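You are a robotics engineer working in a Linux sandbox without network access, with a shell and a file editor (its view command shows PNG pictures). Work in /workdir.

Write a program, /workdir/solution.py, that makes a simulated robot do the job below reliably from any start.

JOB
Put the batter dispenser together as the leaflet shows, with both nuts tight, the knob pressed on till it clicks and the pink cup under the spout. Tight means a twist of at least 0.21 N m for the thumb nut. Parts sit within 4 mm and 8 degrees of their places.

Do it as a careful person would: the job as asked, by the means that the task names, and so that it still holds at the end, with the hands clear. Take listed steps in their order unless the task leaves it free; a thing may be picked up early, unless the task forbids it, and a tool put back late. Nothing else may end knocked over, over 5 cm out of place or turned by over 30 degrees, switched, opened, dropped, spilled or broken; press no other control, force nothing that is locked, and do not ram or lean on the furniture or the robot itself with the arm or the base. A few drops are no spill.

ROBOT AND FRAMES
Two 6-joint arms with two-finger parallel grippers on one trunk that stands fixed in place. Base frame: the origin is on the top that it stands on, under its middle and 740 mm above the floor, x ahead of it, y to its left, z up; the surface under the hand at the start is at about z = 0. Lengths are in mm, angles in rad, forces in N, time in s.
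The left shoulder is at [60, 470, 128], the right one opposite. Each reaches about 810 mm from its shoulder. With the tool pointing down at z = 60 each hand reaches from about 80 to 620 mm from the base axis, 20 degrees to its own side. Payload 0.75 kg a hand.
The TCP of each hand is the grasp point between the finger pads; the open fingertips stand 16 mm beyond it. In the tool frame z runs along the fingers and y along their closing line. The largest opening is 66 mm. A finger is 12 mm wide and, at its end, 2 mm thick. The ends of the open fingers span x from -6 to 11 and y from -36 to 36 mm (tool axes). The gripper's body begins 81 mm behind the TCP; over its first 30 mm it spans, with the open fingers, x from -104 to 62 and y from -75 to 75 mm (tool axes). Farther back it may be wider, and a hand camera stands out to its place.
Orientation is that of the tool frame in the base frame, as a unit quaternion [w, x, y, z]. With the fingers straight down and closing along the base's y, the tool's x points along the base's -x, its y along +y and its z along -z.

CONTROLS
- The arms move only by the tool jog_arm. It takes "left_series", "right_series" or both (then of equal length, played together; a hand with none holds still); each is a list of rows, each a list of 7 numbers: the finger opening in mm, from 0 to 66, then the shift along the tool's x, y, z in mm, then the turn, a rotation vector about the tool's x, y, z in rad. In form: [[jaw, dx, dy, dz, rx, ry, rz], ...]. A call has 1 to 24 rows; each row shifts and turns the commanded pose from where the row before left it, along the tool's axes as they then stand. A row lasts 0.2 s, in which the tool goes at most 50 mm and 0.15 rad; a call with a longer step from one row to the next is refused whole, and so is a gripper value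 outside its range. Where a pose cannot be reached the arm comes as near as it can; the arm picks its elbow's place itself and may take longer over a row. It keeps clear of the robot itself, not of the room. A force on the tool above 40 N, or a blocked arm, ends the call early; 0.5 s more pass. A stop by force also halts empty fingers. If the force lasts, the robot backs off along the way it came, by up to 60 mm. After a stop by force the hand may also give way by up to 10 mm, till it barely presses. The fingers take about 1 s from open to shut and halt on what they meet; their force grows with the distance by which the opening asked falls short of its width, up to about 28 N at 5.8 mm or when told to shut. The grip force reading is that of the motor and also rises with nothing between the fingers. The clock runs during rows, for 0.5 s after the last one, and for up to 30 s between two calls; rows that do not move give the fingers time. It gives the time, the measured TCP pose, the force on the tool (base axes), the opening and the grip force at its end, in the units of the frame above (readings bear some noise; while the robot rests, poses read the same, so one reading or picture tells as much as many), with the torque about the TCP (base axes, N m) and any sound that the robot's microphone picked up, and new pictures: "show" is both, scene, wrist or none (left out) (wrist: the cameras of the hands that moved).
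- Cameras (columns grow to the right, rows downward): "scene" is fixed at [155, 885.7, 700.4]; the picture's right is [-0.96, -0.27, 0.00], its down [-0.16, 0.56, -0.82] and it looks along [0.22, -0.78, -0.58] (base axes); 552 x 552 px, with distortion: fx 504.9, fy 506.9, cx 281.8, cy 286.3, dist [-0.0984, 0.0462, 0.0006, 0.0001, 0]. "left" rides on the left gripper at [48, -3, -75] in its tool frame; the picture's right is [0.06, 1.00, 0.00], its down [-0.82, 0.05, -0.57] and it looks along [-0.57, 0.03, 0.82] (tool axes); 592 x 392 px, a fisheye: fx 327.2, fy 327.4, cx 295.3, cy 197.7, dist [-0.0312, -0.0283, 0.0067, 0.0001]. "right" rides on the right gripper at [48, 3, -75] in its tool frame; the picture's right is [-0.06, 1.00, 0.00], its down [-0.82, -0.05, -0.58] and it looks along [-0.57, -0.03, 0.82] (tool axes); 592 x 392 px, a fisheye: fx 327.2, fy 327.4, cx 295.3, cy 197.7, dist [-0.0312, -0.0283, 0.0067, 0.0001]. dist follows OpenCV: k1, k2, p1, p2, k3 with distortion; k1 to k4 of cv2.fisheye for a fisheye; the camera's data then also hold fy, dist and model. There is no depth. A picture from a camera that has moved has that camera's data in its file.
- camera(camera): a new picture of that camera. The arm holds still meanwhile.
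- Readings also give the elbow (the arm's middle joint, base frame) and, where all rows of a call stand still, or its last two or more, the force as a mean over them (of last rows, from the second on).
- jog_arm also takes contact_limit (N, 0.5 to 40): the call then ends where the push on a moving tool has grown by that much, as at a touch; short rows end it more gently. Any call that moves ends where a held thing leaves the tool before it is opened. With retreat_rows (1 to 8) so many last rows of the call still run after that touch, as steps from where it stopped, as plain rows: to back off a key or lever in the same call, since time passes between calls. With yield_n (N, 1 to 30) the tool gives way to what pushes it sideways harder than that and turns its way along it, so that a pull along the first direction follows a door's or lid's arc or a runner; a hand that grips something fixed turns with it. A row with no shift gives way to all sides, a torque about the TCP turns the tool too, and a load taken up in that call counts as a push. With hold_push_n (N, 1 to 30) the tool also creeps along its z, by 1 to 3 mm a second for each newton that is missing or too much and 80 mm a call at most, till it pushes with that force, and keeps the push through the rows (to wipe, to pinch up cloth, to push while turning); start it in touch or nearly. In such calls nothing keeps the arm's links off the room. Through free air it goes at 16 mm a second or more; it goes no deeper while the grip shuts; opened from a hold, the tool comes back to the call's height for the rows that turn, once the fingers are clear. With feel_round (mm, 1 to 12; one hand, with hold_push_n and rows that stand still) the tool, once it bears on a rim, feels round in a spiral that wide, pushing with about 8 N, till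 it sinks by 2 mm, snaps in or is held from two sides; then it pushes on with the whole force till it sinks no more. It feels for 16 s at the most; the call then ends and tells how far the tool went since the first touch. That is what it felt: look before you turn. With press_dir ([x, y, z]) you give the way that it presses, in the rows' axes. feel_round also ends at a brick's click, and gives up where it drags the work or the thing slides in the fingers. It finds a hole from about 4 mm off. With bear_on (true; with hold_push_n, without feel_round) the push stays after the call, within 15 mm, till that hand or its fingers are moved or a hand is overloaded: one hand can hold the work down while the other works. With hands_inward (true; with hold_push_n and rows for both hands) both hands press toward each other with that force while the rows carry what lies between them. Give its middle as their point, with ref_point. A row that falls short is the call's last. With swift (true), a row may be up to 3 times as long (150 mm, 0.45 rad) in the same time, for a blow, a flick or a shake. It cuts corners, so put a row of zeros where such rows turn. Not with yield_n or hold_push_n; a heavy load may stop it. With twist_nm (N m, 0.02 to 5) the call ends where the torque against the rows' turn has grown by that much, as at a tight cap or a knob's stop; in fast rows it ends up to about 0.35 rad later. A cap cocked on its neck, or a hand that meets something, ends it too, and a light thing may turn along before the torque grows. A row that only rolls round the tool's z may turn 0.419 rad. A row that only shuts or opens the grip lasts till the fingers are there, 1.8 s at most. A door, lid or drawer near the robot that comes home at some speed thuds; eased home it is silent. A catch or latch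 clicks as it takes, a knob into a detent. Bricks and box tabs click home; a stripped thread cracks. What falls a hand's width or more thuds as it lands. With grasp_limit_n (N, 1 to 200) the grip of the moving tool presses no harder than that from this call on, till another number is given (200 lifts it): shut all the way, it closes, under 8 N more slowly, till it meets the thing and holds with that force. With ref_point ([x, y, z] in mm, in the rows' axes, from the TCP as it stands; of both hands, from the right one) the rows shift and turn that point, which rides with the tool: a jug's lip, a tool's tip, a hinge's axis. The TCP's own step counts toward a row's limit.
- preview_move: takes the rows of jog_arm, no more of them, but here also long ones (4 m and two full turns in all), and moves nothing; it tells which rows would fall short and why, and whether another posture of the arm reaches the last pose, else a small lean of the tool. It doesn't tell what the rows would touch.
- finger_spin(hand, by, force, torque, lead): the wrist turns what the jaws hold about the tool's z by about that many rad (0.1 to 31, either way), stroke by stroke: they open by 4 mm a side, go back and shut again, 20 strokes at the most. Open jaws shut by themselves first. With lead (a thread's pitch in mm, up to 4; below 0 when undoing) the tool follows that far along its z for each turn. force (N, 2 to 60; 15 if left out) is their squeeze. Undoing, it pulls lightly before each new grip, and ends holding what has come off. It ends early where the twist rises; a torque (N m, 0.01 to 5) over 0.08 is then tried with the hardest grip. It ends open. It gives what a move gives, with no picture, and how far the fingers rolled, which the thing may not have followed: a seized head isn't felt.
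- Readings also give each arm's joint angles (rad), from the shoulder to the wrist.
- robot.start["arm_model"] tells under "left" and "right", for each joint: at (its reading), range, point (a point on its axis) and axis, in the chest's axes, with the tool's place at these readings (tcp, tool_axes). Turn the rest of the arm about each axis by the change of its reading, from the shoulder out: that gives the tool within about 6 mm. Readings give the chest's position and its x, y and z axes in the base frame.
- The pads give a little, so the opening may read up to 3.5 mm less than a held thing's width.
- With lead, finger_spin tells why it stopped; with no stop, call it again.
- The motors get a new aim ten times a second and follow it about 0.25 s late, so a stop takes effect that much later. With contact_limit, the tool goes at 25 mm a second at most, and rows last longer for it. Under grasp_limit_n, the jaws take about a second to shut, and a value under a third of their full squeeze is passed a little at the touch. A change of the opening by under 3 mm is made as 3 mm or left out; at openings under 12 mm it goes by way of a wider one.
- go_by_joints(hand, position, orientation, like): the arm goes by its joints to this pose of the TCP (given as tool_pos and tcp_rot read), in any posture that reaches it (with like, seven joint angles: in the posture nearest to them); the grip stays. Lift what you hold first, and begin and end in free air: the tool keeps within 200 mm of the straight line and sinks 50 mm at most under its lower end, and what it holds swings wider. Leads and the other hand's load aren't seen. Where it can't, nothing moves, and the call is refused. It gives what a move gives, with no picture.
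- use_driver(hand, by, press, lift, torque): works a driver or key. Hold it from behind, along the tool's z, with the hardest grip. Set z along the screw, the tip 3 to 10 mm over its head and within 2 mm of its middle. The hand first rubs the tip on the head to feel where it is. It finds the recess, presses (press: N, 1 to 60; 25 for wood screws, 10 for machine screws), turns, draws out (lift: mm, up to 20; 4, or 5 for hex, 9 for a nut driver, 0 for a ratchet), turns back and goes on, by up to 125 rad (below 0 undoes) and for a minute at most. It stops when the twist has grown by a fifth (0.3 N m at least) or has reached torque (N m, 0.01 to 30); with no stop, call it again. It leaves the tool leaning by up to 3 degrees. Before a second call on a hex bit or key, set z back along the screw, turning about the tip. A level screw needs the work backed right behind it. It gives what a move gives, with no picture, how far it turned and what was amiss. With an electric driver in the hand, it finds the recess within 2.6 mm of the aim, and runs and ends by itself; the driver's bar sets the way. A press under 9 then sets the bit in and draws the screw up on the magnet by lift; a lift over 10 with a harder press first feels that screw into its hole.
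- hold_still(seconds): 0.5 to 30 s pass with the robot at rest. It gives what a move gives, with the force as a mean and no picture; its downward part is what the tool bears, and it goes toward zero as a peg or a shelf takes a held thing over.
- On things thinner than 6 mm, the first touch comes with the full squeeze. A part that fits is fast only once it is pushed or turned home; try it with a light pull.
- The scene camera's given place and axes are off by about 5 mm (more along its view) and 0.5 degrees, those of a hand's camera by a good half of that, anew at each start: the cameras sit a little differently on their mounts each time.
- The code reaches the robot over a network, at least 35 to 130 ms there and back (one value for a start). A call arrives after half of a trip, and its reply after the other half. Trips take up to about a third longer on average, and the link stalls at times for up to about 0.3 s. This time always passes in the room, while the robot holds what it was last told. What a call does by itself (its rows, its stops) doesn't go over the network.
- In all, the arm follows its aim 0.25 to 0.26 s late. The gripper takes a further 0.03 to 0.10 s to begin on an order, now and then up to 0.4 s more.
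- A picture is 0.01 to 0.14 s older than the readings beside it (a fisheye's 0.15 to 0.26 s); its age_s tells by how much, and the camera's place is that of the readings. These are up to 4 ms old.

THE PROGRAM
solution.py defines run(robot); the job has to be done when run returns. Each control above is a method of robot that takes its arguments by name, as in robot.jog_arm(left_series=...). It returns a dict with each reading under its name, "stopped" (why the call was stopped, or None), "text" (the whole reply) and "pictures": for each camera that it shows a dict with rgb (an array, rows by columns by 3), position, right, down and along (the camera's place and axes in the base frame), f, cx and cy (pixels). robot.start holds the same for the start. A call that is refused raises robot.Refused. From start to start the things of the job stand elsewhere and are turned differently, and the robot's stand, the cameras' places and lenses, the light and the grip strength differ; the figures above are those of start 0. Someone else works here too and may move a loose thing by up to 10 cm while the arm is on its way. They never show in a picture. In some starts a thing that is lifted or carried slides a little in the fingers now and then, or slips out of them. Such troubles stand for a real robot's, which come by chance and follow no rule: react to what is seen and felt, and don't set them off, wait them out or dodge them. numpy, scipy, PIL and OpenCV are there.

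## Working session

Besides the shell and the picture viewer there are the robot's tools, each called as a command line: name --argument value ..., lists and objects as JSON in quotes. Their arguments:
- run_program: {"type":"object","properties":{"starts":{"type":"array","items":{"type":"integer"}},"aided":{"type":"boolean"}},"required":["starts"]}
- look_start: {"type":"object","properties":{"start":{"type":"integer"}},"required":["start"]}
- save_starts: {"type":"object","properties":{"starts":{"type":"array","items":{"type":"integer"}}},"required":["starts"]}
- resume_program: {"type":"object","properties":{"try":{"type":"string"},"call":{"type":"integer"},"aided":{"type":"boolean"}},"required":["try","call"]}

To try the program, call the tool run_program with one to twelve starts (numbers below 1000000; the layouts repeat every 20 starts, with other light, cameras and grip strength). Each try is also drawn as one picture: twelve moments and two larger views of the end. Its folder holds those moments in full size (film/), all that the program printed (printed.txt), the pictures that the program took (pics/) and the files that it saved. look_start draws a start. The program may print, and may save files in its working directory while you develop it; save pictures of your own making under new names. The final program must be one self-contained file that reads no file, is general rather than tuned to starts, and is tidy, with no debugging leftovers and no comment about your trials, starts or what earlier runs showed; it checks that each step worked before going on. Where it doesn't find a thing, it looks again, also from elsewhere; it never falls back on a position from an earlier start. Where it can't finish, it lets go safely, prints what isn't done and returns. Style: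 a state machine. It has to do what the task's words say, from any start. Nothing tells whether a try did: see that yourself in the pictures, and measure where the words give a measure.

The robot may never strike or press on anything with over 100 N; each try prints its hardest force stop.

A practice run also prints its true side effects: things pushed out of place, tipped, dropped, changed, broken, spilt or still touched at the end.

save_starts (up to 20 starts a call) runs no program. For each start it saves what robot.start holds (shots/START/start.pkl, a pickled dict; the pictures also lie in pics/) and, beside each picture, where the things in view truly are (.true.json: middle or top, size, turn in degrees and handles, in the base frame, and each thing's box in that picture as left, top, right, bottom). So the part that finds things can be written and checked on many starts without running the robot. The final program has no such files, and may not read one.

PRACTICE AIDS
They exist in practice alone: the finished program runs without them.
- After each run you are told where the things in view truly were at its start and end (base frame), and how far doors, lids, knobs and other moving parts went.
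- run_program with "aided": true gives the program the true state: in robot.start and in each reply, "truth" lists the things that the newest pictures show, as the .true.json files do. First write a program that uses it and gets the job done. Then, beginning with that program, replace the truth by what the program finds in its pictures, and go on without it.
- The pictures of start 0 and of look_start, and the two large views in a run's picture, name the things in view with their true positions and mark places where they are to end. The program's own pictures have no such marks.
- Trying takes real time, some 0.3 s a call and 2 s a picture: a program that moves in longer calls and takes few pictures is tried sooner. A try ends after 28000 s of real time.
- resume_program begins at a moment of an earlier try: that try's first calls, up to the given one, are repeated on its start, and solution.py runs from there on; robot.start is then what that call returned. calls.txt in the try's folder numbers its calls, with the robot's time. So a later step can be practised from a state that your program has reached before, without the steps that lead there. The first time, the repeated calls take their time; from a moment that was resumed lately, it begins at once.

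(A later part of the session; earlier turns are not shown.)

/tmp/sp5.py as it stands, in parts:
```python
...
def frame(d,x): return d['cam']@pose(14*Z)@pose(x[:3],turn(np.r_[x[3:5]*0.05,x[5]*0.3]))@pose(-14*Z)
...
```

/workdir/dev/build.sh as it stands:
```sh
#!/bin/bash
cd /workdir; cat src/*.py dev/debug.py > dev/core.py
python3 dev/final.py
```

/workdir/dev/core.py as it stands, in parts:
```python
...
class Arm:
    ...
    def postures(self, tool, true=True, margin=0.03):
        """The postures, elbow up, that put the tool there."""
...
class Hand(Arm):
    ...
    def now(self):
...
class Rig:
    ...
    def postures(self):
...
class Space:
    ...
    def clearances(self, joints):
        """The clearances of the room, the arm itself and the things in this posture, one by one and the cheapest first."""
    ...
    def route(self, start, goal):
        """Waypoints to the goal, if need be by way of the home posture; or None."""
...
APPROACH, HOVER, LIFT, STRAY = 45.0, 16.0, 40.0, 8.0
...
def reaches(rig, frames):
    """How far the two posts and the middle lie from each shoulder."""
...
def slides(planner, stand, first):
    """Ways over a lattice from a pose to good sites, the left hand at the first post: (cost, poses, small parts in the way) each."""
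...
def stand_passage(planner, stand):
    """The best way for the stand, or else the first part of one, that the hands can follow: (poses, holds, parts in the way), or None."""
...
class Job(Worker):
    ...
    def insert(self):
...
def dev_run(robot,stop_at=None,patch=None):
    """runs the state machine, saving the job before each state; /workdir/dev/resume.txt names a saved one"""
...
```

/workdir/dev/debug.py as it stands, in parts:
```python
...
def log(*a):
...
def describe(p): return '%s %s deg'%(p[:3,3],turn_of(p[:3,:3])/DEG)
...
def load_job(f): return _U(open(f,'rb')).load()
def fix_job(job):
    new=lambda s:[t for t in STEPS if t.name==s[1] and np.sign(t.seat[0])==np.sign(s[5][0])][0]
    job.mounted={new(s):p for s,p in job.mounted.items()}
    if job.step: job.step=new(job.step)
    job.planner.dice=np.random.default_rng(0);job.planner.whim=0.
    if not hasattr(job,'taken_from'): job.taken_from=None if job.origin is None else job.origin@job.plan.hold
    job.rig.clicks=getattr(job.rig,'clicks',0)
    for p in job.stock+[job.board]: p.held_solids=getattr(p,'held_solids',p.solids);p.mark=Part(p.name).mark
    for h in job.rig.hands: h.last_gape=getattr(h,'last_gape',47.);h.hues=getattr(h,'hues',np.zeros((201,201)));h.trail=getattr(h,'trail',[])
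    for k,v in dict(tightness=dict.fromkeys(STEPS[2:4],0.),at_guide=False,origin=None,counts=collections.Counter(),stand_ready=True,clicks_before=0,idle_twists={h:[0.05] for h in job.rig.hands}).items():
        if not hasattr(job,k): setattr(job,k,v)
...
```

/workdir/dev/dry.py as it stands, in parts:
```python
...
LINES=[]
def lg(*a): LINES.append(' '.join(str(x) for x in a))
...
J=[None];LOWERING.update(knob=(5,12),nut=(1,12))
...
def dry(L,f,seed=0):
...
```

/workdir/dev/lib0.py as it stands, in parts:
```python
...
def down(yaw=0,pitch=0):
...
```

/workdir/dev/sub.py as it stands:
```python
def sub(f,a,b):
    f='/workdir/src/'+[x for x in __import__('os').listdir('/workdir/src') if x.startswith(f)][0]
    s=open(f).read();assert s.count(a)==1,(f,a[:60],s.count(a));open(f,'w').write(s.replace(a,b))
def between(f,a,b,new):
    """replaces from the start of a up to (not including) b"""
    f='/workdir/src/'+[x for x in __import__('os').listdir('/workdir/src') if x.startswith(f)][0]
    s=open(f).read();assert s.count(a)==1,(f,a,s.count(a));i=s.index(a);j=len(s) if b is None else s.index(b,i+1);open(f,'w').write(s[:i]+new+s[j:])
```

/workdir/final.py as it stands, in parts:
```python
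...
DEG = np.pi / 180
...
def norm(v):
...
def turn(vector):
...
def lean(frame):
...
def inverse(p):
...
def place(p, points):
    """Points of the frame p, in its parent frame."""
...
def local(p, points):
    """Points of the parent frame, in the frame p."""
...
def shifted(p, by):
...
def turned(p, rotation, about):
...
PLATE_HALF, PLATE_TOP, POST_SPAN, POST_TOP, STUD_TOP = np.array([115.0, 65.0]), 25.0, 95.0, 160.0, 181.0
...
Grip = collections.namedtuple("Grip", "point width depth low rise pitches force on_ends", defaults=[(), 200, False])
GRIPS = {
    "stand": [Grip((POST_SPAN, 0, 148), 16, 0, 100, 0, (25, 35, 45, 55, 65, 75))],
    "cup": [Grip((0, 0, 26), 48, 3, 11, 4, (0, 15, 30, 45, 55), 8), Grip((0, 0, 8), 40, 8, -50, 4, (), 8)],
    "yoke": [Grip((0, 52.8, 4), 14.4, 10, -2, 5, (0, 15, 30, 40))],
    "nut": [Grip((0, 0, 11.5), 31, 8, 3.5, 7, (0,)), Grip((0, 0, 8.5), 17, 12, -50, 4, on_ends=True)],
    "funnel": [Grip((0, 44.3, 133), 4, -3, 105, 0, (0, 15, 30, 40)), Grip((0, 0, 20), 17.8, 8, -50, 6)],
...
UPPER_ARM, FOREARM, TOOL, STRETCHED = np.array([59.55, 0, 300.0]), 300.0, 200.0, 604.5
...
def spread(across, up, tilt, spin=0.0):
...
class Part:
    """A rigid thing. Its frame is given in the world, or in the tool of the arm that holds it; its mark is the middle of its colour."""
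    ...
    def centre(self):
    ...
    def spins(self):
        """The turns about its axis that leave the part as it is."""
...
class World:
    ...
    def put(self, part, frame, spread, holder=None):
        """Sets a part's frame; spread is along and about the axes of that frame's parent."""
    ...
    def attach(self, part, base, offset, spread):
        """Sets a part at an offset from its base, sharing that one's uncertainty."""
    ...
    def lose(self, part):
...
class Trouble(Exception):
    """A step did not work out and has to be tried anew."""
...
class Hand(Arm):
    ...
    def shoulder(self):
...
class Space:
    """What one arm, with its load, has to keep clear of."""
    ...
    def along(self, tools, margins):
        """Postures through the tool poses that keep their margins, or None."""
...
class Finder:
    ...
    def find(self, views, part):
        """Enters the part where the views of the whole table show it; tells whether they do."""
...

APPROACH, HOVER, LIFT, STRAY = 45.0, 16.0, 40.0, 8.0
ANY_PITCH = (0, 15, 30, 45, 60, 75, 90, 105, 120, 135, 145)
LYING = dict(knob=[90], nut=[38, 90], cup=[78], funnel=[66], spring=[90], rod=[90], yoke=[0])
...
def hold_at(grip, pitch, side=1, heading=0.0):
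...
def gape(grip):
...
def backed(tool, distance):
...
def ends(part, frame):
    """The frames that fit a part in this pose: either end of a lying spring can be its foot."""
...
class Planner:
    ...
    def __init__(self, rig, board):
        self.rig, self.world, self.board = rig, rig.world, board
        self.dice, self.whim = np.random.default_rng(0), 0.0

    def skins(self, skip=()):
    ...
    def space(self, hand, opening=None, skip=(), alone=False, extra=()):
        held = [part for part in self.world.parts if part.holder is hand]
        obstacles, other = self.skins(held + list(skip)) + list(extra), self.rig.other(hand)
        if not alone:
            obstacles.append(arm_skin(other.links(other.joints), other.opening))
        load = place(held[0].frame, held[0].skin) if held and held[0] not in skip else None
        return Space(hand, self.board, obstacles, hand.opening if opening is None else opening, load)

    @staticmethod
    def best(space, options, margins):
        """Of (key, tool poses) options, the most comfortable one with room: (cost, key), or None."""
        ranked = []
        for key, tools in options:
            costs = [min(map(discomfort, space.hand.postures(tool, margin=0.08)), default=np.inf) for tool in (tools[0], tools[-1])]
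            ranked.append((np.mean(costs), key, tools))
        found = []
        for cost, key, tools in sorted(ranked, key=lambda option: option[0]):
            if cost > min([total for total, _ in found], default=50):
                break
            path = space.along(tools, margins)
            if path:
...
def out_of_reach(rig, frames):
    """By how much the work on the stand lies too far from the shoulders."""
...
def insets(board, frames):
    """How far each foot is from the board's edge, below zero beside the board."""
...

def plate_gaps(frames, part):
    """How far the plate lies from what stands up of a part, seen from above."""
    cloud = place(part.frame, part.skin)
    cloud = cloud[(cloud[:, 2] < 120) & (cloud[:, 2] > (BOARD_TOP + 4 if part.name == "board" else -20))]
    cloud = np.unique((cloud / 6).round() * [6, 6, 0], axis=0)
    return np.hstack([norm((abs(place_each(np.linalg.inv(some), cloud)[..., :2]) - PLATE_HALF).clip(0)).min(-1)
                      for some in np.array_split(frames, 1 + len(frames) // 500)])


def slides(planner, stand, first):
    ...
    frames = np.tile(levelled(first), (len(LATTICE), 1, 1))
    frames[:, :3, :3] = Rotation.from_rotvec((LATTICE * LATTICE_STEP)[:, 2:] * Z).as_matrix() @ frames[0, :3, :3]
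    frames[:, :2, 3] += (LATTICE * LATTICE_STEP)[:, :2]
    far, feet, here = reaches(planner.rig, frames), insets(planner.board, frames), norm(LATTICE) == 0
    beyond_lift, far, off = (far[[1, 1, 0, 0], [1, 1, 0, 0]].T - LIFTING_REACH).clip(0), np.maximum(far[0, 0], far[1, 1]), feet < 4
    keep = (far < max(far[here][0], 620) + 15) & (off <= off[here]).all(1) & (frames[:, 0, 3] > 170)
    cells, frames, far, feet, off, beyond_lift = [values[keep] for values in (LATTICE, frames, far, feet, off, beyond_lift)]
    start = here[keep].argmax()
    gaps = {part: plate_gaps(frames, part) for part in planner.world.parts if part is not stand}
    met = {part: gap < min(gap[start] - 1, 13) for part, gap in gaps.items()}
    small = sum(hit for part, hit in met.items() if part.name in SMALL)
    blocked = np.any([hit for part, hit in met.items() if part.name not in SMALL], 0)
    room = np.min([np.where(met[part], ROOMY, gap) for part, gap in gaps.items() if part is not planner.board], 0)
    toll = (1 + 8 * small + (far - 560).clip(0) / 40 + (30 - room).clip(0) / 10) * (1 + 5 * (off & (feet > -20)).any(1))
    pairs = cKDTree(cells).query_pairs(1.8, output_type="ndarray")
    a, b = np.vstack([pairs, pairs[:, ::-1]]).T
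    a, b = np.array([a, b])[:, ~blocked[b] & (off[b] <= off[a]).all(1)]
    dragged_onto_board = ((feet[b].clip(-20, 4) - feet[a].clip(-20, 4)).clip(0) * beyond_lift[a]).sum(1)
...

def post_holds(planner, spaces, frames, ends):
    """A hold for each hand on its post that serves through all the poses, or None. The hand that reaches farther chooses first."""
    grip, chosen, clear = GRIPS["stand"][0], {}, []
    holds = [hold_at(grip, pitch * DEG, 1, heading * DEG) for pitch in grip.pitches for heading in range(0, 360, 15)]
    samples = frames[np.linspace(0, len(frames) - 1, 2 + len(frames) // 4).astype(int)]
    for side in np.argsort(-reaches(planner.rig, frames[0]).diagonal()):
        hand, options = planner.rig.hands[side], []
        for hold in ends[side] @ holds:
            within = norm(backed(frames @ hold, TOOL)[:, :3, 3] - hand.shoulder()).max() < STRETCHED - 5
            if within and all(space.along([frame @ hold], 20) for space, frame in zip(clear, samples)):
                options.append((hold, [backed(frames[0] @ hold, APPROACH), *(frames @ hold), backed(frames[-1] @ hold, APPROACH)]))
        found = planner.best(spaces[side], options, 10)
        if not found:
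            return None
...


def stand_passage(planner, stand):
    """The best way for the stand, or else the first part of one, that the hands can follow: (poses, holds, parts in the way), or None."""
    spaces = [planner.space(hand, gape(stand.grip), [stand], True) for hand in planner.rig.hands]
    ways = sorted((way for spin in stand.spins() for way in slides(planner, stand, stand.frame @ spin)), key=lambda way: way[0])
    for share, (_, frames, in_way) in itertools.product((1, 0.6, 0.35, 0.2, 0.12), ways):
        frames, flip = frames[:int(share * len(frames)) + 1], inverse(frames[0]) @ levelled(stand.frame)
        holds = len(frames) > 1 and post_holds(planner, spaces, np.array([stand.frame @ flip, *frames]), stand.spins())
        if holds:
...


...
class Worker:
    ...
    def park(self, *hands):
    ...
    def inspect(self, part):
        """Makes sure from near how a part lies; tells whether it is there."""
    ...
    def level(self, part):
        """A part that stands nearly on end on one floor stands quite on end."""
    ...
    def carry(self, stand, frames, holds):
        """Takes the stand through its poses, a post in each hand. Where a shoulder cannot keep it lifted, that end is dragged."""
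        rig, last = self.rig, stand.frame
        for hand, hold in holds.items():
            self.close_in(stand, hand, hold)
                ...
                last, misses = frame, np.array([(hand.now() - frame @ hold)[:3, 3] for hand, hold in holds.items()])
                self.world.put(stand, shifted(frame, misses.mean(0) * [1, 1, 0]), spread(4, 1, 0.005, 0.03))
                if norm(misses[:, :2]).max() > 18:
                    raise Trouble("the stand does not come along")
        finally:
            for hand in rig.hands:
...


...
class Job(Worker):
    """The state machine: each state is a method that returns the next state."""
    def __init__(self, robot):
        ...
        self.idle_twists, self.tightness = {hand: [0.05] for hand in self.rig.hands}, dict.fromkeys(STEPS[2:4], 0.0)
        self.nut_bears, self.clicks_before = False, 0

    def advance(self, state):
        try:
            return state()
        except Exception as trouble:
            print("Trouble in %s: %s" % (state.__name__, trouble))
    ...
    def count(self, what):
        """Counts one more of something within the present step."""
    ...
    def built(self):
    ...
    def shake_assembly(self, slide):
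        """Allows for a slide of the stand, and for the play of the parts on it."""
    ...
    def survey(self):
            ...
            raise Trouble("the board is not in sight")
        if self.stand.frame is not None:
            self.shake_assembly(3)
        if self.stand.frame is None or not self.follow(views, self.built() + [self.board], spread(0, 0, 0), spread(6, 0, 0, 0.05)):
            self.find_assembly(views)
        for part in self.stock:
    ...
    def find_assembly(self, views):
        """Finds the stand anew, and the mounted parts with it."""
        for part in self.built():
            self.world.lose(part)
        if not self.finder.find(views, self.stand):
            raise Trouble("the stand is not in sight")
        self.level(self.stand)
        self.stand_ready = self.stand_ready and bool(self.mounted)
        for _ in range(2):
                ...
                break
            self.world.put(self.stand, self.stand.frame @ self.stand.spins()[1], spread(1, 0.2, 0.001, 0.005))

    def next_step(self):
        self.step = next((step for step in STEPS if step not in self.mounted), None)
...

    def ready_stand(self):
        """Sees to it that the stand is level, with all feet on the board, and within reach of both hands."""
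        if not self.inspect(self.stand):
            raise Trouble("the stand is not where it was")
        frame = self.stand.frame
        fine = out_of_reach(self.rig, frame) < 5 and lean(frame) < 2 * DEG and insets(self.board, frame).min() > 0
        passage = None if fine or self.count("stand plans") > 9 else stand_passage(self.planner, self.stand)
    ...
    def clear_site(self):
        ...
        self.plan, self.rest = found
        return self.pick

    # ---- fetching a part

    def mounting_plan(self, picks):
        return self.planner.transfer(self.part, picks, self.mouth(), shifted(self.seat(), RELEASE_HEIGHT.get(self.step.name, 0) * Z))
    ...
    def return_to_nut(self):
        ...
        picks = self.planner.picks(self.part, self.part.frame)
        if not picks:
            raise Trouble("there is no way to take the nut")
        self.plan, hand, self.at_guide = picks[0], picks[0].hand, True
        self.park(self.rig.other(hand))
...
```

```bash
cd /workdir; cp -r src /workdir/dev/src_064; cp final.py dev/final_064.py; python3 - <<'E'
exec(open('/workdir/dev/sub.py').read())
# --- bounded search
sub('80','''APPROACH, HOVER, LIFT, STRAY = 45.0, 16.0, 40.0, 8.0
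''','''APPROACH, HOVER, LIFT, STRAY, MOST_EFFORT = 45.0, 16.0, 40.0, 8.0, 24000
''')
sub('80','''        self.dice, self.whim = np.random.default_rng(0), 0.0
''','''        self.dice, self.whim, self.effort = np.random.default_rng(0), 0.0, 0
''')
sub('80','''    @staticmethod
    def best(space, options, margins):
        """Of (key, tool poses) options, the most comfortable one with room: (cost, key), or None."""
        ranked = []
''','''    def count_effort(self):
        """Bounds a search; during a long one, a call now and then keeps the link to the robot alive."""
        self.effort += 1
        if self.effort > MOST_EFFORT:
            raise Trouble("the search for a plan takes too long")
        if self.effort % 4000 == 0:
            self.rig.robot.hold_still(seconds=0.5)

    def best(self, space, options, margins):
        """Of (key, tool poses) options, the most comfortable one with room: (cost, key), or None."""
        self.count_effort()
        ranked = []
''')
sub('90','''    def advance(self, state):
        try:
''','''    def advance(self, state):
        self.planner.effort = 0
        try:
''')
# --- the stand keeps its sense
sub('90','''        """Finds the stand anew, and the mounted parts with it."""
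        for part in self.built():
            self.world.lose(part)
        if not self.finder.find(views, self.stand):
            raise Trouble("the stand is not in sight")
        self.level(self.stand)
''','''        """Finds the stand anew, and the mounted parts with it. Its two ends are alike: it is taken to have turned the
        shorter way, unless the first nut shows otherwise."""
        for part in self.built():
            self.world.lose(part)
        if not self.finder.find(views, self.stand):
            raise Trouble("the stand is not in sight")
        if self.stand.frame[:3, 0] @ self.first_end < 0:
            self.swap_ends()
        self.level(self.stand)
''')
sub('90','''            self.world.put(self.stand, self.stand.frame @ self.stand.spins()[1], spread(1, 0.2, 0.001, 0.005))

''','''            self.swap_ends()

    def swap_ends(self):
        self.world.put(self.stand, self.stand.frame @ self.stand.spins()[1], spread(1, 0.2, 0.001, 0.005))

''')
sub('90','''        if self.stand.frame is not None:
            self.shake_assembly(3)
''','''        if self.stand.frame is not None:
            self.first_end = self.stand.frame[:3, 0]
            self.shake_assembly(3)
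''')
sub('90','''        self.nut_bears, self.clicks_before = False, 0
''','''        self.nut_bears, self.clicks_before, self.first_end = False, 0, np.zeros(3)
''')
# --- the stand is brought back within reach
sub('30','''    "stand": [Grip((POST_SPAN, 0, 148), 16, 0, 100, 0, (25, 35, 45, 55, 65, 75))],
''','''    "stand": [Grip((POST_SPAN, 0, 148), 16, 0, 100, 0, (25, 35, 45, 55, 65, 75)), Grip((POST_SPAN, 0, 122), 16, 0, 80, 0, (55, 65, 75, 85))],
''')
sub('82','''def plate_gaps(frames, part):
''','''def riders(world, stand):
    """The parts that are on the stand, and go along with it."""
    spots = {part: local(stand.frame, part.centre()) for part in world.parts if part.grip and part is not stand}
    return [part for part, spot in spots.items() if (abs(spot[:2]) < PLATE_HALF).all() and spot[2] > PLATE_TOP]


def plate_gaps(frames, part):
''')
sub('82','''    gaps = {part: plate_gaps(frames, part) for part in planner.world.parts if part is not stand}
''','''    moving = [stand] + riders(planner.world, stand)
    gaps = {part: plate_gaps(frames, part) for part in planner.world.parts if part not in moving}
''')
between('82','def post_holds(','    samples =','''def post_holds(planner, spaces, frames, stand):
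    """A hold for each hand on its post that serves through all the poses, or None. The hand that reaches farther chooses first.
    Under a yoke, the posts are taken lower down."""
    load = riders(planner.world, stand)
    grip, chosen, clear = GRIPS["stand"][any(part.name == "yoke" for part in load)], {}, []
    holds = [hold_at(grip, pitch * DEG, 1, heading * DEG) for pitch in grip.pitches for heading in range(0, 360, 15)]
''')
sub('82','''        hand, options = planner.rig.hands[side], []
        for hold in ends[side] @ holds:
            within = norm(backed(frames @ hold, TOOL)[:, :3, 3] - hand.shoulder()).max() < STRETCHED - 5
            if within and all(space.along([frame @ hold], 20) for space, frame in zip(clear, samples)):
''','''        hand, options = planner.rig.hands[side], []
        on_stand = Space(hand, planner.board, [place(part.frame, part.skin) for part in load], gape(grip))
        for hold in stand.spins()[side] @ holds:
            within = norm(backed(frames @ hold, TOOL)[:, :3, 3] - hand.shoulder()).max() < STRETCHED - 5
            if within and on_stand.along([frames[0] @ hold], 6) and all(space.along([frame @ hold], 20) for space, frame in zip(clear, samples)):
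''')
sub('82','''    spaces = [planner.space(hand, gape(stand.grip), [stand], True) for hand in planner.rig.hands]
''','''    spaces = [planner.space(hand, gape(stand.grip), [stand] + riders(planner.world, stand), True) for hand in planner.rig.hands]
''')
sub('82','''np.array([stand.frame @ flip, *frames]), stand.spins())''','''np.array([stand.frame @ flip, *frames]), stand)''')
sub('86','''        rig, last = self.rig, stand.frame
''','''        rig, last, load = self.rig, stand.frame, {part: inverse(stand.frame) @ part.frame for part in riders(self.world, stand)}
''')
sub('86','''spread(4, 1, 0.005, 0.03))
''','''spread(4, 1, 0.005, 0.03))
                for part, offset in load.items():
                    self.world.attach(part, stand, offset, spread(0.4, 0.25, 0.002, 0.003))
''')
sub('90','''        if not self.inspect(self.stand):
            raise Trouble("the stand is not where it was")
''','''        if not self.mounted and not self.inspect(self.stand):
            raise Trouble("the stand is not where it was")
''')
sub('90','''        fine = out_of_reach(self.rig, frame) < 5 and lean(frame)''','''        fine = self.stand_in_reach() and lean(frame)''')
sub('90','''    def ready_stand(self):
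''','''    def stand_in_reach(self):
        return out_of_reach(self.rig, self.stand.frame) < 3

    def stand_has_strayed(self):
        """Tells, a few times in each step, that the stand has been pushed out of reach and has to be readied again."""
        self.stand_ready = self.stand_in_reach() or self.count("strays") > 3
        return not self.stand_ready

    def ready_stand(self):
''')
sub('90','''                return self.pick
        self.world.lose(part)
''','''                return self.pick
            if self.stand_has_strayed():
                return self.ready_stand
        self.world.lose(part)
''')
sub('90','''        if not picks:
            raise Trouble("there is no way to take the nut")
''','''        if not picks and self.stand_has_strayed():
            return self.ready_stand
        if not picks:
            raise Trouble("there is no way to take the nut")
''')
s=open('dev/debug.py').read()
s=s.replace("job.planner.whim=0.","job.planner.whim=0.;job.planner.effort=0").replace("for k,v in dict(tightness=","for k,v in dict(first_end=np.zeros(3),tightness=")
s+='''
# ---- own displacement of the stand, to test bringing it back
def arm_stray(plan):
    """plan: {parts mounted: (dx,dy,deg)}; the stand is carried off by the posts, and the model is left at the old place"""
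    old=Job.next_step
    def next_step(s):
        k=len(s.mounted)
        if k in plan and s.stand_ready and not s.at_guide:
            dx,dy,a=plan.pop(k);st=s.stand;f0=st.frame;pl=s.planner
            far=lambda t:shifted(turned(f0,turn(Z*a*DEG*t),f0[:3,3]),np.array([dx,dy,0])*t)
            t=next(t for t in np.arange(0.1,8,0.05) if out_of_reach(s.rig,far(t))>22);n=int(t*np.hypot(dx,dy)/15)+2
            flip=min(st.spins(),key=lambda sp:-(f0@sp)[1,0]);frames=np.array([far(u)@flip for u in np.linspace(0,t,n)])
            spaces=[pl.space(h,gape(st.grip),[st]+riders(s.world,st),True) for h in s.rig.hands]
            holds=post_holds(pl,spaces,np.array([f0@flip,*frames]),st);log('STRAY',t,describe(frames[-1]),bool(holds),insets(s.board,frames[-1]))
            if holds and insets(s.board,frames[-1]).min()>2:
                s.park(*s.rig.hands);s.carry(st,frames@flip,{h:flip@o for h,o in holds.items()});s.park(*s.rig.hands)
                for p in [st]+riders(s.world,st): p.frame=f0@inverse(frames[-1]@flip)@p.frame
                return s.survey
        return old(s)
    Job.next_step=next_step
'''
open('dev/debug.py','w').write(s)
E
bash dev/build.sh; grep -n "planner.best\|Planner.best\|\.best(" src/*.py; cat > /tmp/t4.py <<'E'
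exec(open('/workdir/dev/dry.py').read().split("if __name__")[0])
import types
def trial(a):
    f,(dx,dy,ang)=a
    j,name,_=load_job(f);fix_job(j);J[0]=j;LINES.clear();t=time.time();j.rig.robot=types.SimpleNamespace(hold_still=lambda **k:None)
    for p in j.stock+[j.board]:
        q=Part(p.name);p.grip,p.solids,p.skin=q.grip,q.solids,q.skin
    f0=j.stand.frame
    far=lambda t:shifted(turned(f0,turn(Z*ang*DEG*t),f0[:3,3]),np.array([dx,dy,0])*t)
    u=next(t for t in np.arange(0.1,8,0.05) if out_of_reach(j.rig,far(t))>25);m=far(u)@inverse(f0);k=len(j.mounted)
    if insets(j.board,far(u)).min()<0 or min(plate_gaps(far(u)[None],p)[0] for p in j.world.parts if p not in j.built())<2: return
    for p in j.built(): p.frame=m@p.frame
    for h in j.rig.hands: h.joints=h.command=h.home
    state=j.next_step;n=0;bad=None
    while state and n<400 and len(j.mounted)<max(k+2,5):
        n+=1;lg('STATE',state.__name__,j.step and j.step.label);j.planner.effort=0
        try: state=state()
        except Trouble as e: bad='%s in %s at %s'%(e,state.__name__,j.step.label);break
    print(f.split('/')[-3],k,(dx,dy,ang),far(u)[:2,3],'%.0fs'%(time.time()-t),'BAD '+bad if bad else 'ok','carries',sum('carried' in l for l in LINES),'relays',sum('STATE put_by' in l for l in LINES),'reach %.0f'%out_of_reach(j.rig,j.stand.frame),flush=True)
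    open('/tmp/stray_%s_%d.txt'%(f.split('/')[-3],k),'w').write('\n'.join(LINES))
jobs=[];rng=np.random.default_rng(int(sys.argv[1]))
for d in sorted(glob.glob('/workdir/runs/059_*'))+sorted(glob.glob('/workdir/runs/058_*')):
    by={}
    for f in sorted(glob.glob(d+'/states/*next_step.pkl')):
        j=load_job(f)[0]
        if j.stand_ready and not j.at_guide: by.setdefault(len(j.mounted),f)
    for k in rng.choice([1,2,3,3,4],2,replace=False):
        if k in by: jobs.append((by[k],(30,int(rng.uniform(-20,20)),int(rng.uniform(-10,10)))))
from multiprocessing import Pool
with Pool(2) as p: p.map(trial,jobs,1)
E
OMP_NUM_THREADS=1 timeout 560 python3 /tmp/t4.py 0
```

```text
unused []
undefined set()
2628 lines; longest 152
src/80_plans.py:107:            found = self.best(space, options, (7, 2, 1.5))
src/80_plans.py:119:        return self.best(space, options, (6, 2, 7, 1.5))
src/82_stand.py:100:        found = planner.best(spaces[side], options, 10)
059_start1200 4 (30, 12, 8) [378.9  23.9] 6s ok carries 0 relays 0 reach 27
059_start1202 3 (30, 17, 6) [335.4  55.7] 5s ok carries 0 relays 0 reach 27
059_start1209 3 (30, -8, -1) [373.  -63.4] 11s ok carries 1 relays 0 reach -16
059_start1202 2 (30, 9, 0) [359.8  49.8] 23s ok carries 1 relays 1 reach -35
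059_start1213 3 (30, 6, 3) [421.  -14.6] 14s ok carries 1 relays 1 reach -35
059_start1216 3 (30, -7, 0) [384.8   1.3] 5s ok carries 0 relays 0 reach 26
058_start219 3 (30, -10, 7) [416.5 -11.6] 15s ok carries 1 relays 1 reach -30
059_start1211 3 (30, 19, 9) [367.9  37.4] 42s ok carries 1 relays 1 reach -36
058_start222 3 (30, 11, -5) [356.6  52. ] 5s ok carries 0 relays 0 reach 26
058_start219 3 (30, -17, -3) [383.5  -8.3] 14s BAD no free route for the right hand in ready_stand at the second nut tight carries 0 relays 0 reach 26
058_start223 4 (30, -16, 1) [374.7  -6.1] 3s ok carries 0 relays 0 reach 26
058_start226 3 (30, -5, -7) [420.6  10.7] 9s ok carries 1 relays 1 reach -29
058_start223 2 (30, -8, 3) [392.5   1.4] 16s ok carries 1 relays 1 reach -28
058_start226 1 (30, 5, 8) [387.9  24.2] 17s ok carries 1 relays 1 reach -26
058_start233 2 (30, -1, 5) [404.1 -36.5] 29s BAD there is no way to take the nut in choose_grasp at the first nut tight carries 0 relays 0 reach 26
058_start231 3 (30, 18, 0) [377.7  40. ] 43s ok carries 1 relays 1 reach -35
058_start233 4 (30, 0, 0) [424.5 -32. ] 5s ok carries 0 relays 0 reach 25
058_start236 3 (30, -3, 4) [408.8   2.9] 4s ok carries 0 relays 0 reach 26
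```

```bash
cd /workdir; grep -v follow /tmp/stray_058_start219_3.txt | tail -8; grep -v follow /tmp/stray_058_start233_2.txt | tail -12; cat > /tmp/t5.py <<'E'
src=open('/tmp/t4.py').read().split("jobs=[]")[0]
exec(src)
def first(d,k):
    for f in sorted(glob.glob(d+'/states/*next_step.pkl')):
        j=load_job(f)[0]
        if j.stand_ready and not j.at_guide and len(j.mounted)==k: return f
trial((first('/workdir/runs/058_start219',3),(30,-17,-3)));j=J[0]
print([(p.name,p.centre()) for p in j.world.parts])
ps=stand_passage(j.planner,j.stand) if 0 else None
for h in j.rig.hands: print(h.name,h.joints,h.now()[:3,3],h.now()[:3,2])
for h in j.rig.hands: h.joints=h.command=h.home
fr,holds,_=stand_passage(j.planner,j.stand)
for h,o in holds.items():
    t=backed(j.stand.frame@o,APPROACH);q=min(h.postures(t),key=discomfort);sp=j.planner.space(h,66);print(h.name,q,t[:3,3],t[:3,2],np.array(list(sp.clearances(q))),np.array(list(j.planner.space(h,40).clearances(q))),sp.route(h.joints,q) is not None)
trial((first('/workdir/runs/058_start233',2),(30,-1,5)));j=J[0]
print([(p.name,p.centre()) for p in j.world.parts],j.stand.frame)
for spin in j.stand.spins():
    print([(round(c,1),len(f),[p.name for p in w]) for c,f,w in slides(j.planner,j.stand,j.stand.frame@spin)][:6])
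E
OMP_NUM_THREADS=1 python3 /tmp/t5.py 0
```

```text
STATE next_step the first nut tight
   levelled 1.00 -> 1.00
STATE assess the second nut tight
STATE choose_grasp the second nut tight
STATE ready_stand the second nut tight
stand [383.5  -8.3  12.2] [ 0. -0. 68.] deg reach 26
site [338.5  -8.3  12. ] [ 0. -0. 88.] deg 4 []
STATE ready_stand the first nut tight
stand [404.1 -36.5  12.2] [  0.  -0. -57.] deg reach 26
STATE next_step the first nut tight
   levelled 1.00 -> 1.00
STATE assess the first nut tight
STATE choose_grasp the first nut tight
STATE ready_stand the first nut tight
stand [404.1 -36.5  12.2] [  0.  -0. -57.] deg reach 26
STATE next_step the first nut tight
   levelled 1.00 -> 1.00
STATE assess the first nut tight
STATE choose_grasp the first nut tight
058_start219 3 (30, -17, -3) [383.5  -8.3] 13s BAD no free route for the right hand in ready_stand at the second nut tight carries 0 relays 0 reach 26
[('board', array([364.8,  29.8,  19.7])), ('leaflet', array([683.2, 333. ,  94.5])), ('lid', array([ 228.6, -300.5,   25.3])), ('yoke', array([383.3,  -8.8, 176.4])), ('funnel', array([ 429. , -329.3,   80.7])), ('cup', array([383.4,  -8.4,  53.5])), ('knob', array([364.2, 223.6,  24.8])), ('rod', array([ 466.6, -154.7,  106.5])), ('nut', array([495.7, 248.8,  20.5])), ('spring', array([ 392.8, -249.1,   27. ])), ('stand', array([383.5,  -8.3, 107.7])), ('nut', array([419. ,  79.6, 188.7]))]
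left [ 0.4 -0.4  1.7 -0.   1.7  0. ] [288.8 382.4 329.7] [ 0.2 -0.1 -1. ]
right [ 0.4 -0.4  1.7 -0.   1.7  0. ] [ 291.8 -377.4  333.2] [ 0.2  0.1 -1. ]
left [ 1.   0.2  2.3  0.4 -0.9 -0.2] [383.4 106.6 140.1] [ 0.8 -0.6 -0.1] [ 66.3 128.3 271.8  87.4 105.4  25.3  46.3  50. ] [ 66.3 128.3 271.8  87.4 105.4  19.8  46.3  50. ] True
right [ 1.4  0.5  1.9  1.6 -1.5 -0.8] [303.5 -90.9 140.1] [ 1.  -0.1 -0.1] [ 66.3 128.3 312.4  59.9  57.5  25.3  29.9  50. ] [ 66.3 128.3 312.4  59.9  57.5  19.8  29.9  50. ] False
058_start233 2 (30, -1, 5) [404.1 -36.5] 28s BAD there is no way to take the nut in choose_grasp at the first nut tight carries 0 relays 0 reach 26
[('board', array([356.5, -53.7,  19.7])), ('leaflet', array([700.2, 285.5,  92.8])), ('nut', array([185.7, 209.4,  13.7])), ('stand', array([404.1, -36.5, 107.7])), ('lid', array([ 195.9, -220.6,   25.8])), ('yoke', array([404. , -36.5, 176.3])), ('funnel', array([ 387.7, -392.7,   81. ])), ('knob', array([480.5,  87.2,  23.6])), ('rod', array([ 453.8, -240.4,  106.8])), ('spring', array([ 499.4, -268.6,   27.6])), ('cup', array([404.1, -36.5,  53.5]))] [[  0.5   0.8  -0.  404.1]
 [ -0.8   0.5   0.  -36.5]
 [  0.    0.    1.   12.2]
 [  0.    0.    0.    1. ]]
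[(np.float64(1.7), 5, []), (np.float64(2.0), 5, []), (np.float64(2.0), 7, []), (np.float64(2.2), 3, []), (np.float64(2.2), 7, []), (np.float64(2.4), 7, [])]
[(np.float64(0.4), 7, []), (np.float64(0.5), 6, []), (np.float64(0.7), 7, []), (np.float64(0.7), 6, []), (np.float64(0.7), 4, []), (np.float64(0.8), 8, [])]
```

```bash
cd /workdir; python3 - <<'E'
exec(open('/workdir/dev/sub.py').read())
sub('30','Grip((POST_SPAN, 0, 122), 16, 0, 80, 0, (55, 65, 75, 85))','Grip((POST_SPAN, 0, 105), 16, 0, 70, 0, (35, 45, 55, 65, 75))')
E
bash dev/build.sh; OMP_NUM_THREADS=1 timeout 280 python3 /tmp/t4.py 0 | grep -v "ok carries 0"; echo; OMP_NUM_THREADS=1 timeout 280 python3 /tmp/t4.py 1 | grep -v "ok carries 0"
```

```text
unused []
undefined set()
2628 lines; longest 152
059_start1202 2 (30, 9, 0) [359.8  49.8] 18s ok carries 1 relays 1 reach -35
059_start1209 3 (30, -8, -1) [373.  -63.4] 10s ok carries 1 relays 0 reach -16
059_start1213 3 (30, 6, 3) [421.  -14.6] 12s ok carries 1 relays 1 reach -35
059_start1211 3 (30, 19, 9) [367.9  37.4] 22s ok carries 1 relays 1 reach -36
058_start219 3 (30, -10, 7) [416.5 -11.6] 12s ok carries 1 relays 1 reach -30
058_start219 3 (30, -17, -3) [383.5  -8.3] 11s ok carries 1 relays 1 reach -29
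058_start226 3 (30, -5, -7) [420.6  10.7] 10s ok carries 1 relays 1 reach -29
058_start223 2 (30, -8, 3) [392.5   1.4] 14s ok carries 1 relays 1 reach -28
058_start226 1 (30, 5, 8) [387.9  24.2] 17s ok carries 1 relays 1 reach -26
058_start231 3 (30, 18, 0) [377.7  40. ] 21s ok carries 1 relays 1 reach -35
058_start233 2 (30, -1, 5) [404.1 -36.5] 33s BAD there is no way to take the nut in choose_grasp at the first nut tight carries 0 relays 0 reach 26

059_start1208 3 (30, -1, -7) [369.2 -29.7] 8s ok carries 1 relays 1 reach -39
059_start1208 3 (30, 11, -3) [412.7   6.1] 10s ok carries 1 relays 1 reach -38
059_start1213 3 (30, -15, 2) [406.  -40.7] 12s ok carries 1 relays 1 reach -30
059_start1211 3 (30, 18, 4) [376.9  39.9] 20s ok carries 1 relays 1 reach -36
059_start1216 2 (30, 1, 0) [393.8  13.3] 12s ok carries 1 relays 1 reach -18
059_start1217 2 (30, 5, 7) [386.6 -14.6] 14s ok carries 1 relays 1 reach -42
058_start219 3 (30, 11, -6) [394.   26.3] 11s ok carries 1 relays 1 reach -29
058_start219 1 (30, 12, -6) [395.8  26.3] 16s ok carries 1 relays 1 reach -11
058_start222 1 (30, 14, 7) [333.9  48.6] 18s ok carries 1 relays 1 reach -22
058_start226 2 (30, 12, 9) [383.3  31.4] 14s ok carries 1 relays 1 reach -36
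058_start231 3 (30, -3, 1) [394.2 -26.8] 20s ok carries 1 relays 1 reach -34
058_start233 2 (30, 15, 3) [389.1  -4.8] 14s ok carries 1 relays 2 reach -27
```

```bash
cd /workdir; cat > /tmp/t5.py <<'E'
src=open('/tmp/t4.py').read().split("jobs=[]")[0]
exec(src)
def first(d,k):
    for f in sorted(glob.glob(d+'/states/*next_step.pkl')):
        j=load_job(f)[0]
        if j.stand_ready and not j.at_guide and len(j.mounted)==k: return f
trial((first('/workdir/runs/058_start233',2),(30,-1,5)));j=J[0];st=j.stand;pl=j.planner
print(reaches(j.rig,st.frame))
f=st.frame@st.spins()[1]
for side,h in enumerate(j.rig.hands):
  sp=pl.space(h,gape(st.grip),[st]+riders(j.world,st),True);on=Space(h,j.board,[place(p.frame,p.skin) for p in riders(j.world,st)],40)
  g=GRIPS['stand'][1]
  for pitch in g.pitches:
    row=''
    for hd in range(0,360,15):
        t=f@st.spins()[side]@hold_at(g,pitch*DEG,1,hd*DEG)
        row+='.' if not h.postures(t,margin=.08) else 'y' if not on.along([t],6) else 's' if not sp.along([backed(t,APPROACH),t],10) else 'O'
    print(h.name,pitch,row)
E
OMP_NUM_THREADS=1 python3 /tmp/t5.py 0
```

```text
058_start233 2 (30, -1, 5) [404.1 -36.5] 31s BAD there is no way to take the nut in choose_grasp at the first nut tight carries 0 relays 0 reach 26
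[[708.6 518.7 613.7]
 [530.5 590.3 553.1]]
left 35 .....yyyyyyyyyyyyyyyy...
left 45 .....yyyyyyOOOyyyyyy....
left 55 .....yyyOOOOyOOOOyyy....
left 65 .....yyOOOOOOOOOOOyy....
left 75 ......yOOOOOOOOOOOyy....
right 35 yyyyyyyyyyyyyyy........y
right 45 yyyyyyyyyyysss..........
right 55 yyyyyyyyssssss..........
right 65 yyyyyyysssssss..........
right 75 yyyyyyyssssssy..........
```

```bash
cd /workdir; cat > dev/stub_stray.py <<'E'
import sys,os;sys.path.insert(0,'/workdir/dev')
from core import *
def run(robot):
    n=int(os.getcwd().split('start')[-1])
    if n!=2033: arm_stray({2+n%2:(30,(n%3-1)*8,(n%5-2)*3)})
    dev_run(robot,lambda j,s:j.counts['troubles',len(j.mounted)]>6 or len(j.mounted)>4)
E
cp dev/stub_stray.py solution.py
```

```text
(no output)
```

run_program --starts '[2033,1408,1411,1413,1416,1419]' --aided true

```text
start 2033: the program ran to its end; ended at 1241 s after 716 calls; force stops 0; side effects: none; picture: runs/065_start2033/film.png
truly, at the start (base frame, mm): dispenser stand middle [463.0, -128.0, 97.0], turned 4.0 degrees; small pink cup middle [254.0, -56.0, 27.0], turned -25.0 degrees; funnel yoke middle [348.0, 226.0, 28.0], turned -1.0 degrees; batter funnel middle [389.0, -397.0, 80.0], turned -106.0 degrees; valve rod middle [455.0, -246.0, 105.0], turned -91.0 degrees; valve spring middle [499.0, -273.0, 26.0], turned -164.0 degrees; funnel lid middle [198.0, -226.0, 27.0], turned -48.0 degrees; thumb nut middle [186.0, 207.0, 15.0], turned 3.0 degrees; thumb nut middle [354.0, 106.0, 21.0], turned -55.0 degrees; valve knob middle [481.0, 81.0, 25.0], turned -46.0 degrees; dispenser board middle [358.0, -59.0, 20.0], turned -91.0 degrees; dispenser leaflet middle [650.0, 280.0, 133.0], turned -90.0 degrees
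truly, at the end (base frame, mm): dispenser stand middle [375.0, -22.0, 103.0], turned -81.0 degrees; small pink cup middle [374.0, -20.0, 53.0], turned -31.0 degrees; funnel yoke middle [375.0, -21.0, 176.0], turned -81.0 degrees; batter funnel middle [375.0, -20.0, 151.0], turned -68.0 degrees; valve rod middle [454.0, -246.0, 105.0], turned -91.0 degrees; valve spring middle [499.0, -273.0, 26.0], turned -164.0 degrees; funnel lid middle [197.0, -226.0, 27.0], turned -48.0 degrees; thumb nut middle [359.0, 72.0, 188.0], turned 74.0 degrees; thumb nut middle [390.0, -115.0, 188.0], turned 55.0 degrees; valve knob middle [480.0, 81.0, 25.0], turned -46.0 degrees; dispenser board middle [358.0, -59.0, 20.0], turned -91.0 degrees

start 1408: the program ran to its end; ended at 1245 s after 685 calls; force stops 0; side effects: none; picture: runs/065_start1408/film.png
truly, at the start (base frame, mm): dispenser stand middle [495.0, 11.0, 97.0], turned -174.0 degrees; small pink cup middle [258.0, -24.0, 27.0], turned 142.0 degrees; funnel yoke middle [351.0, 313.0, 28.0], turned 0.0 degrees; batter funnel middle [448.0, -314.0, 80.0], turned -140.0 degrees; valve rod middle [466.0, -157.0, 105.0], turned -90.0 degrees; valve spring middle [198.0, -200.0, 14.0], turned -50.0 degrees; funnel lid middle [235.0, -292.0, 27.0], turned 116.0 degrees; thumb nut middle [220.0, 148.0, 21.0], turned -166.0 degrees; thumb nut middle [411.0, 217.0, 21.0], turned -155.0 degrees; valve knob middle [361.0, 121.0, 25.0], turned -29.0 degrees; dispenser board middle [366.0, 28.0, 20.0], turned -90.0 degrees; dispenser leaflet middle [644.0, 342.0, 133.0], turned -91.0 degrees
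truly, at the end (base frame, mm): dispenser stand middle [349.0, -13.0, 103.0], turned -83.0 degrees; small pink cup middle [349.0, -12.0, 53.0], turned 114.0 degrees; funnel yoke middle [348.0, -13.0, 176.0], turned -83.0 degrees; batter funnel middle [348.0, -14.0, 151.0], turned -91.0 degrees; valve rod middle [450.0, -153.0, 105.0], turned -87.0 degrees; valve spring middle [183.0, -202.0, 14.0], turned -56.0 degrees; funnel lid middle [225.0, -298.0, 27.0], turned 119.0 degrees; thumb nut middle [361.0, -108.0, 188.0], turned 54.0 degrees; thumb nut middle [337.0, 81.0, 188.0], turned 173.0 degrees; valve knob middle [288.0, 173.0, 25.0], turned -28.0 degrees; dispenser board middle [342.0, 27.0, 20.0], turned -88.0 degrees

start 1411: the program ran to its end; ended at 1196 s after 664 calls; force stops 0; side effects: none; picture: runs/065_start1411/film.png
truly, at the start (base frame, mm): dispenser stand middle [283.0, -18.0, 103.0], turned -102.0 degrees; small pink cup middle [210.0, -192.0, 27.0], turned 66.0 degrees; funnel yoke middle [351.0, 313.0, 28.0], turned 0.0 degrees; batter funnel middle [417.0, -310.0, 80.0], turned -23.0 degrees; valve rod middle [466.0, -157.0, 105.0], turned -90.0 degrees; valve spring middle [541.0, 25.0, 7.0], turned -91.0 degrees; funnel lid middle [215.0, -322.0, 27.0], turned -14.0 degrees; thumb nut middle [179.0, 180.0, 9.0], turned -87.0 degrees; thumb nut middle [443.0, 93.0, 21.0], turned 144.0 degrees; valve knob middle [301.0, 208.0, 25.0], turned 144.0 degrees; dispenser board middle [366.0, 28.0, 20.0], turned -90.0 degrees; dispenser leaflet middle [643.0, 325.0, 133.0], turned -91.0 degrees
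truly, at the end (base frame, mm): dispenser stand middle [283.0, -18.0, 103.0], turned -102.0 degrees; small pink cup middle [284.0, -18.0, 53.0], turned 17.0 degrees; funnel yoke middle [283.0, -18.0, 176.0], turned -102.0 degrees; batter funnel middle [284.0, -18.0, 151.0], turned -10.0 degrees; valve rod middle [466.0, -157.0, 105.0], turned -90.0 degrees; valve spring middle [541.0, 25.0, 7.0], turned -91.0 degrees; funnel lid middle [215.0, -322.0, 27.0], turned -14.0 degrees; thumb nut middle [264.0, -111.0, 188.0], turned 142.0 degrees; thumb nut middle [303.0, 75.0, 188.0], turned 105.0 degrees; valve knob middle [301.0, 208.0, 25.0], turned 144.0 degrees; dispenser board middle [366.0, 28.0, 20.0], turned -90.0 degrees
Trouble in pick: the yoke has slipped
Trouble in recover: a move was stopped: stopped in row 1 (left hand): the held thing left the tool; the commanded pose is now the measured one
Trouble in next_step: a move was stopped: None

start 1413: the program ran to its end; ended at 1243 s after 714 calls; force stops 0; side effects: none; picture: runs/065_start1413/film.png
truly, at the start (base frame, mm): dispenser stand middle [463.0, -128.0, 97.0], turned 4.0 degrees; small pink cup middle [254.0, -56.0, 27.0], turned -25.0 degrees; funnel yoke middle [348.0, 226.0, 28.0], turned -1.0 degrees; batter funnel middle [389.0, -397.0, 80.0], turned -106.0 degrees; valve rod middle [455.0, -246.0, 105.0], turned -91.0 degrees; valve spring middle [499.0, -273.0, 26.0], turned -164.0 degrees; funnel lid middle [198.0, -226.0, 27.0], turned -48.0 degrees; thumb nut middle [186.0, 207.0, 15.0], turned 3.0 degrees; thumb nut middle [354.0, 106.0, 21.0], turned -55.0 degrees; valve knob middle [481.0, 81.0, 25.0], turned -46.0 degrees; dispenser board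 middle [358.0, -59.0, 20.0], turned -91.0 degrees; dispenser leaflet middle [650.0, 280.0, 133.0], turned -90.0 degrees
truly, at the end (base frame, mm): dispenser stand middle [341.0, -24.0, 103.0], turned -78.0 degrees; small pink cup middle [342.0, -23.0, 53.0], turned -58.0 degrees; funnel yoke middle [341.0, -24.0, 176.0], turned -78.0 degrees; batter funnel middle [342.0, -24.0, 151.0], turned -66.0 degrees; valve rod middle [442.0, -244.0, 105.0], turned -92.0 degrees; funnel lid middle [185.0, -219.0, 27.0], turned -49.0 degrees; thumb nut middle [360.0, -117.0, 188.0], turned 162.0 degrees; thumb nut middle [322.0, 69.0, 188.0], turned -149.0 degrees; valve knob middle [474.0, 82.0, 25.0], turned -47.0 degrees; dispenser board middle [348.0, -56.0, 20.0], turned -92.0 degrees
Trouble in pick: the funnel has slipped

start 1416: the program ran to its end; ended at 1932 s after 1011 calls; force stops 0; side effects: none; picture: runs/065_start1416/film.png
truly, at the start (base frame, mm): dispenser stand middle [377.0, -48.0, 103.0], turned -178.0 degrees; small pink cup middle [207.0, -163.0, 27.0], turned 22.0 degrees; funnel yoke middle [351.0, 313.0, 28.0], turned 0.0 degrees; batter funnel middle [470.0, -262.0, 80.0], turned -164.0 degrees; valve rod middle [466.0, -157.0, 105.0], turned -90.0 degrees; funnel lid middle [262.0, -321.0, 27.0], turned 88.0 degrees; thumb nut middle [232.0, 86.0, 21.0], turned -141.0 degrees; thumb nut middle [493.0, 255.0, 21.0], turned -86.0 degrees; valve knob middle [455.0, 146.0, 25.0], turned 31.0 degrees; dispenser board middle [366.0, 28.0, 20.0], turned -90.0 degrees; purple puto pack middle [146.0, -685.0, 23.0], turned 3.0 degrees; steamer cloth middle [472.0, -535.0, 27.0], its own corners [[395.0, -482.0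, 3.0], [361.0, -587.0, 2.0], [506.0, -607.0, 0.0], [500.0, -397.0, 47.0]], 25% lying open; dispenser leaflet middle [638.0, 328.0, 133.0], turned -90.0 degrees
truly, at the end (base frame, mm): dispenser stand middle [333.0, 8.0, 103.0], turned -115.0 degrees; small pink cup middle [332.0, 7.0, 53.0], turned -24.0 degrees; funnel yoke middle [333.0, 8.0, 176.0], turned -115.0 degrees; batter funnel middle [332.0, 9.0, 151.0], turned 16.0 degrees; valve rod middle [466.0, -157.0, 105.0], turned -90.0 degrees; valve spring middle [536.0, -133.0, 14.0], turned -39.0 degrees; funnel lid middle [262.0, -321.0, 27.0], turned 88.0 degrees; thumb nut middle [293.0, -78.0, 188.0], turned -174.0 degrees; thumb nut middle [373.0, 95.0, 188.0], turned -124.0 degrees; valve knob middle [455.0, 146.0, 25.0], turned 31.0 degrees; dispenser board middle [366.0, 28.0, 20.0], turned -90.0 degrees; dispenser leaflet middle [638.0, 328.0, 133.0], turned -90.0 degrees
Trouble in ready_stand: a move was stopped: stopped in row 8 (left hand): the held thing left the tool; the commanded pose is now the measured one
Trouble in pick: the nut is not where it was
Trouble in approach: a move was stopped: stopped in row 6 (right hand): the held thing left the tool; the commanded pose is now the measured one
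Trouble in pick: the funnel has slipped
Trouble in approach: the funnel has slipped

start 1419: the program ran to its end; ended at 1787 s after 983 calls; force stops 0; side effects: none; picture: runs/065_start1419/film.png
truly, at the start (base frame, mm): dispenser stand middle [530.0, -47.0, 97.0], turned 170.0 degrees; small pink cup middle [228.0, -172.0, 27.0], turned -166.0 degrees; funnel yoke middle [351.0, 313.0, 28.0], turned 0.0 degrees; batter funnel middle [427.0, -331.0, 80.0], turned 93.0 degrees; valve rod middle [466.0, -157.0, 105.0], turned -90.0 degrees; valve spring middle [391.0, -251.0, 26.0], turned 21.0 degrees; funnel lid middle [227.0, -301.0, 27.0], turned -1.0 degrees; thumb nut middle [254.0, 117.0, 21.0], turned 122.0 degrees; thumb nut middle [497.0, 244.0, 21.0], turned 90.0 degrees; valve knob middle [366.0, 220.0, 25.0], turned 19.0 degrees; dispenser board middle [366.0, 28.0, 20.0], turned -90.0 degrees
truly, at the end (base frame, mm): dispenser stand middle [347.0, -15.0, 103.0], turned 89.0 degrees; small pink cup middle [346.0, -16.0, 53.0], turned -167.0 degrees; funnel yoke middle [347.0, -15.0, 176.0], turned -91.0 degrees; batter funnel middle [347.0, -15.0, 151.0], turned 144.0 degrees; valve rod middle [465.0, -157.0, 105.0], turned -90.0 degrees; funnel lid middle [225.0, -301.0, 27.0], turned -1.0 degrees; thumb nut middle [349.0, 80.0, 188.0], turned 137.0 degrees; thumb nut middle [345.0, -110.0, 188.0], turned -16.0 degrees; valve knob middle [365.0, 220.0, 25.0], turned 19.0 degrees; dispenser board middle [365.0, 28.0, 20.0], turned -90.0 degrees; dispenser leaflet middle [638.0, 328.0, 133.0], turned -90.0 degrees
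Trouble in ready_stand: a move was stopped: stopped in row 6 (right hand): the held thing left the tool; the commanded pose is now the measured one
Trouble in approach: the funnel has slipped
```

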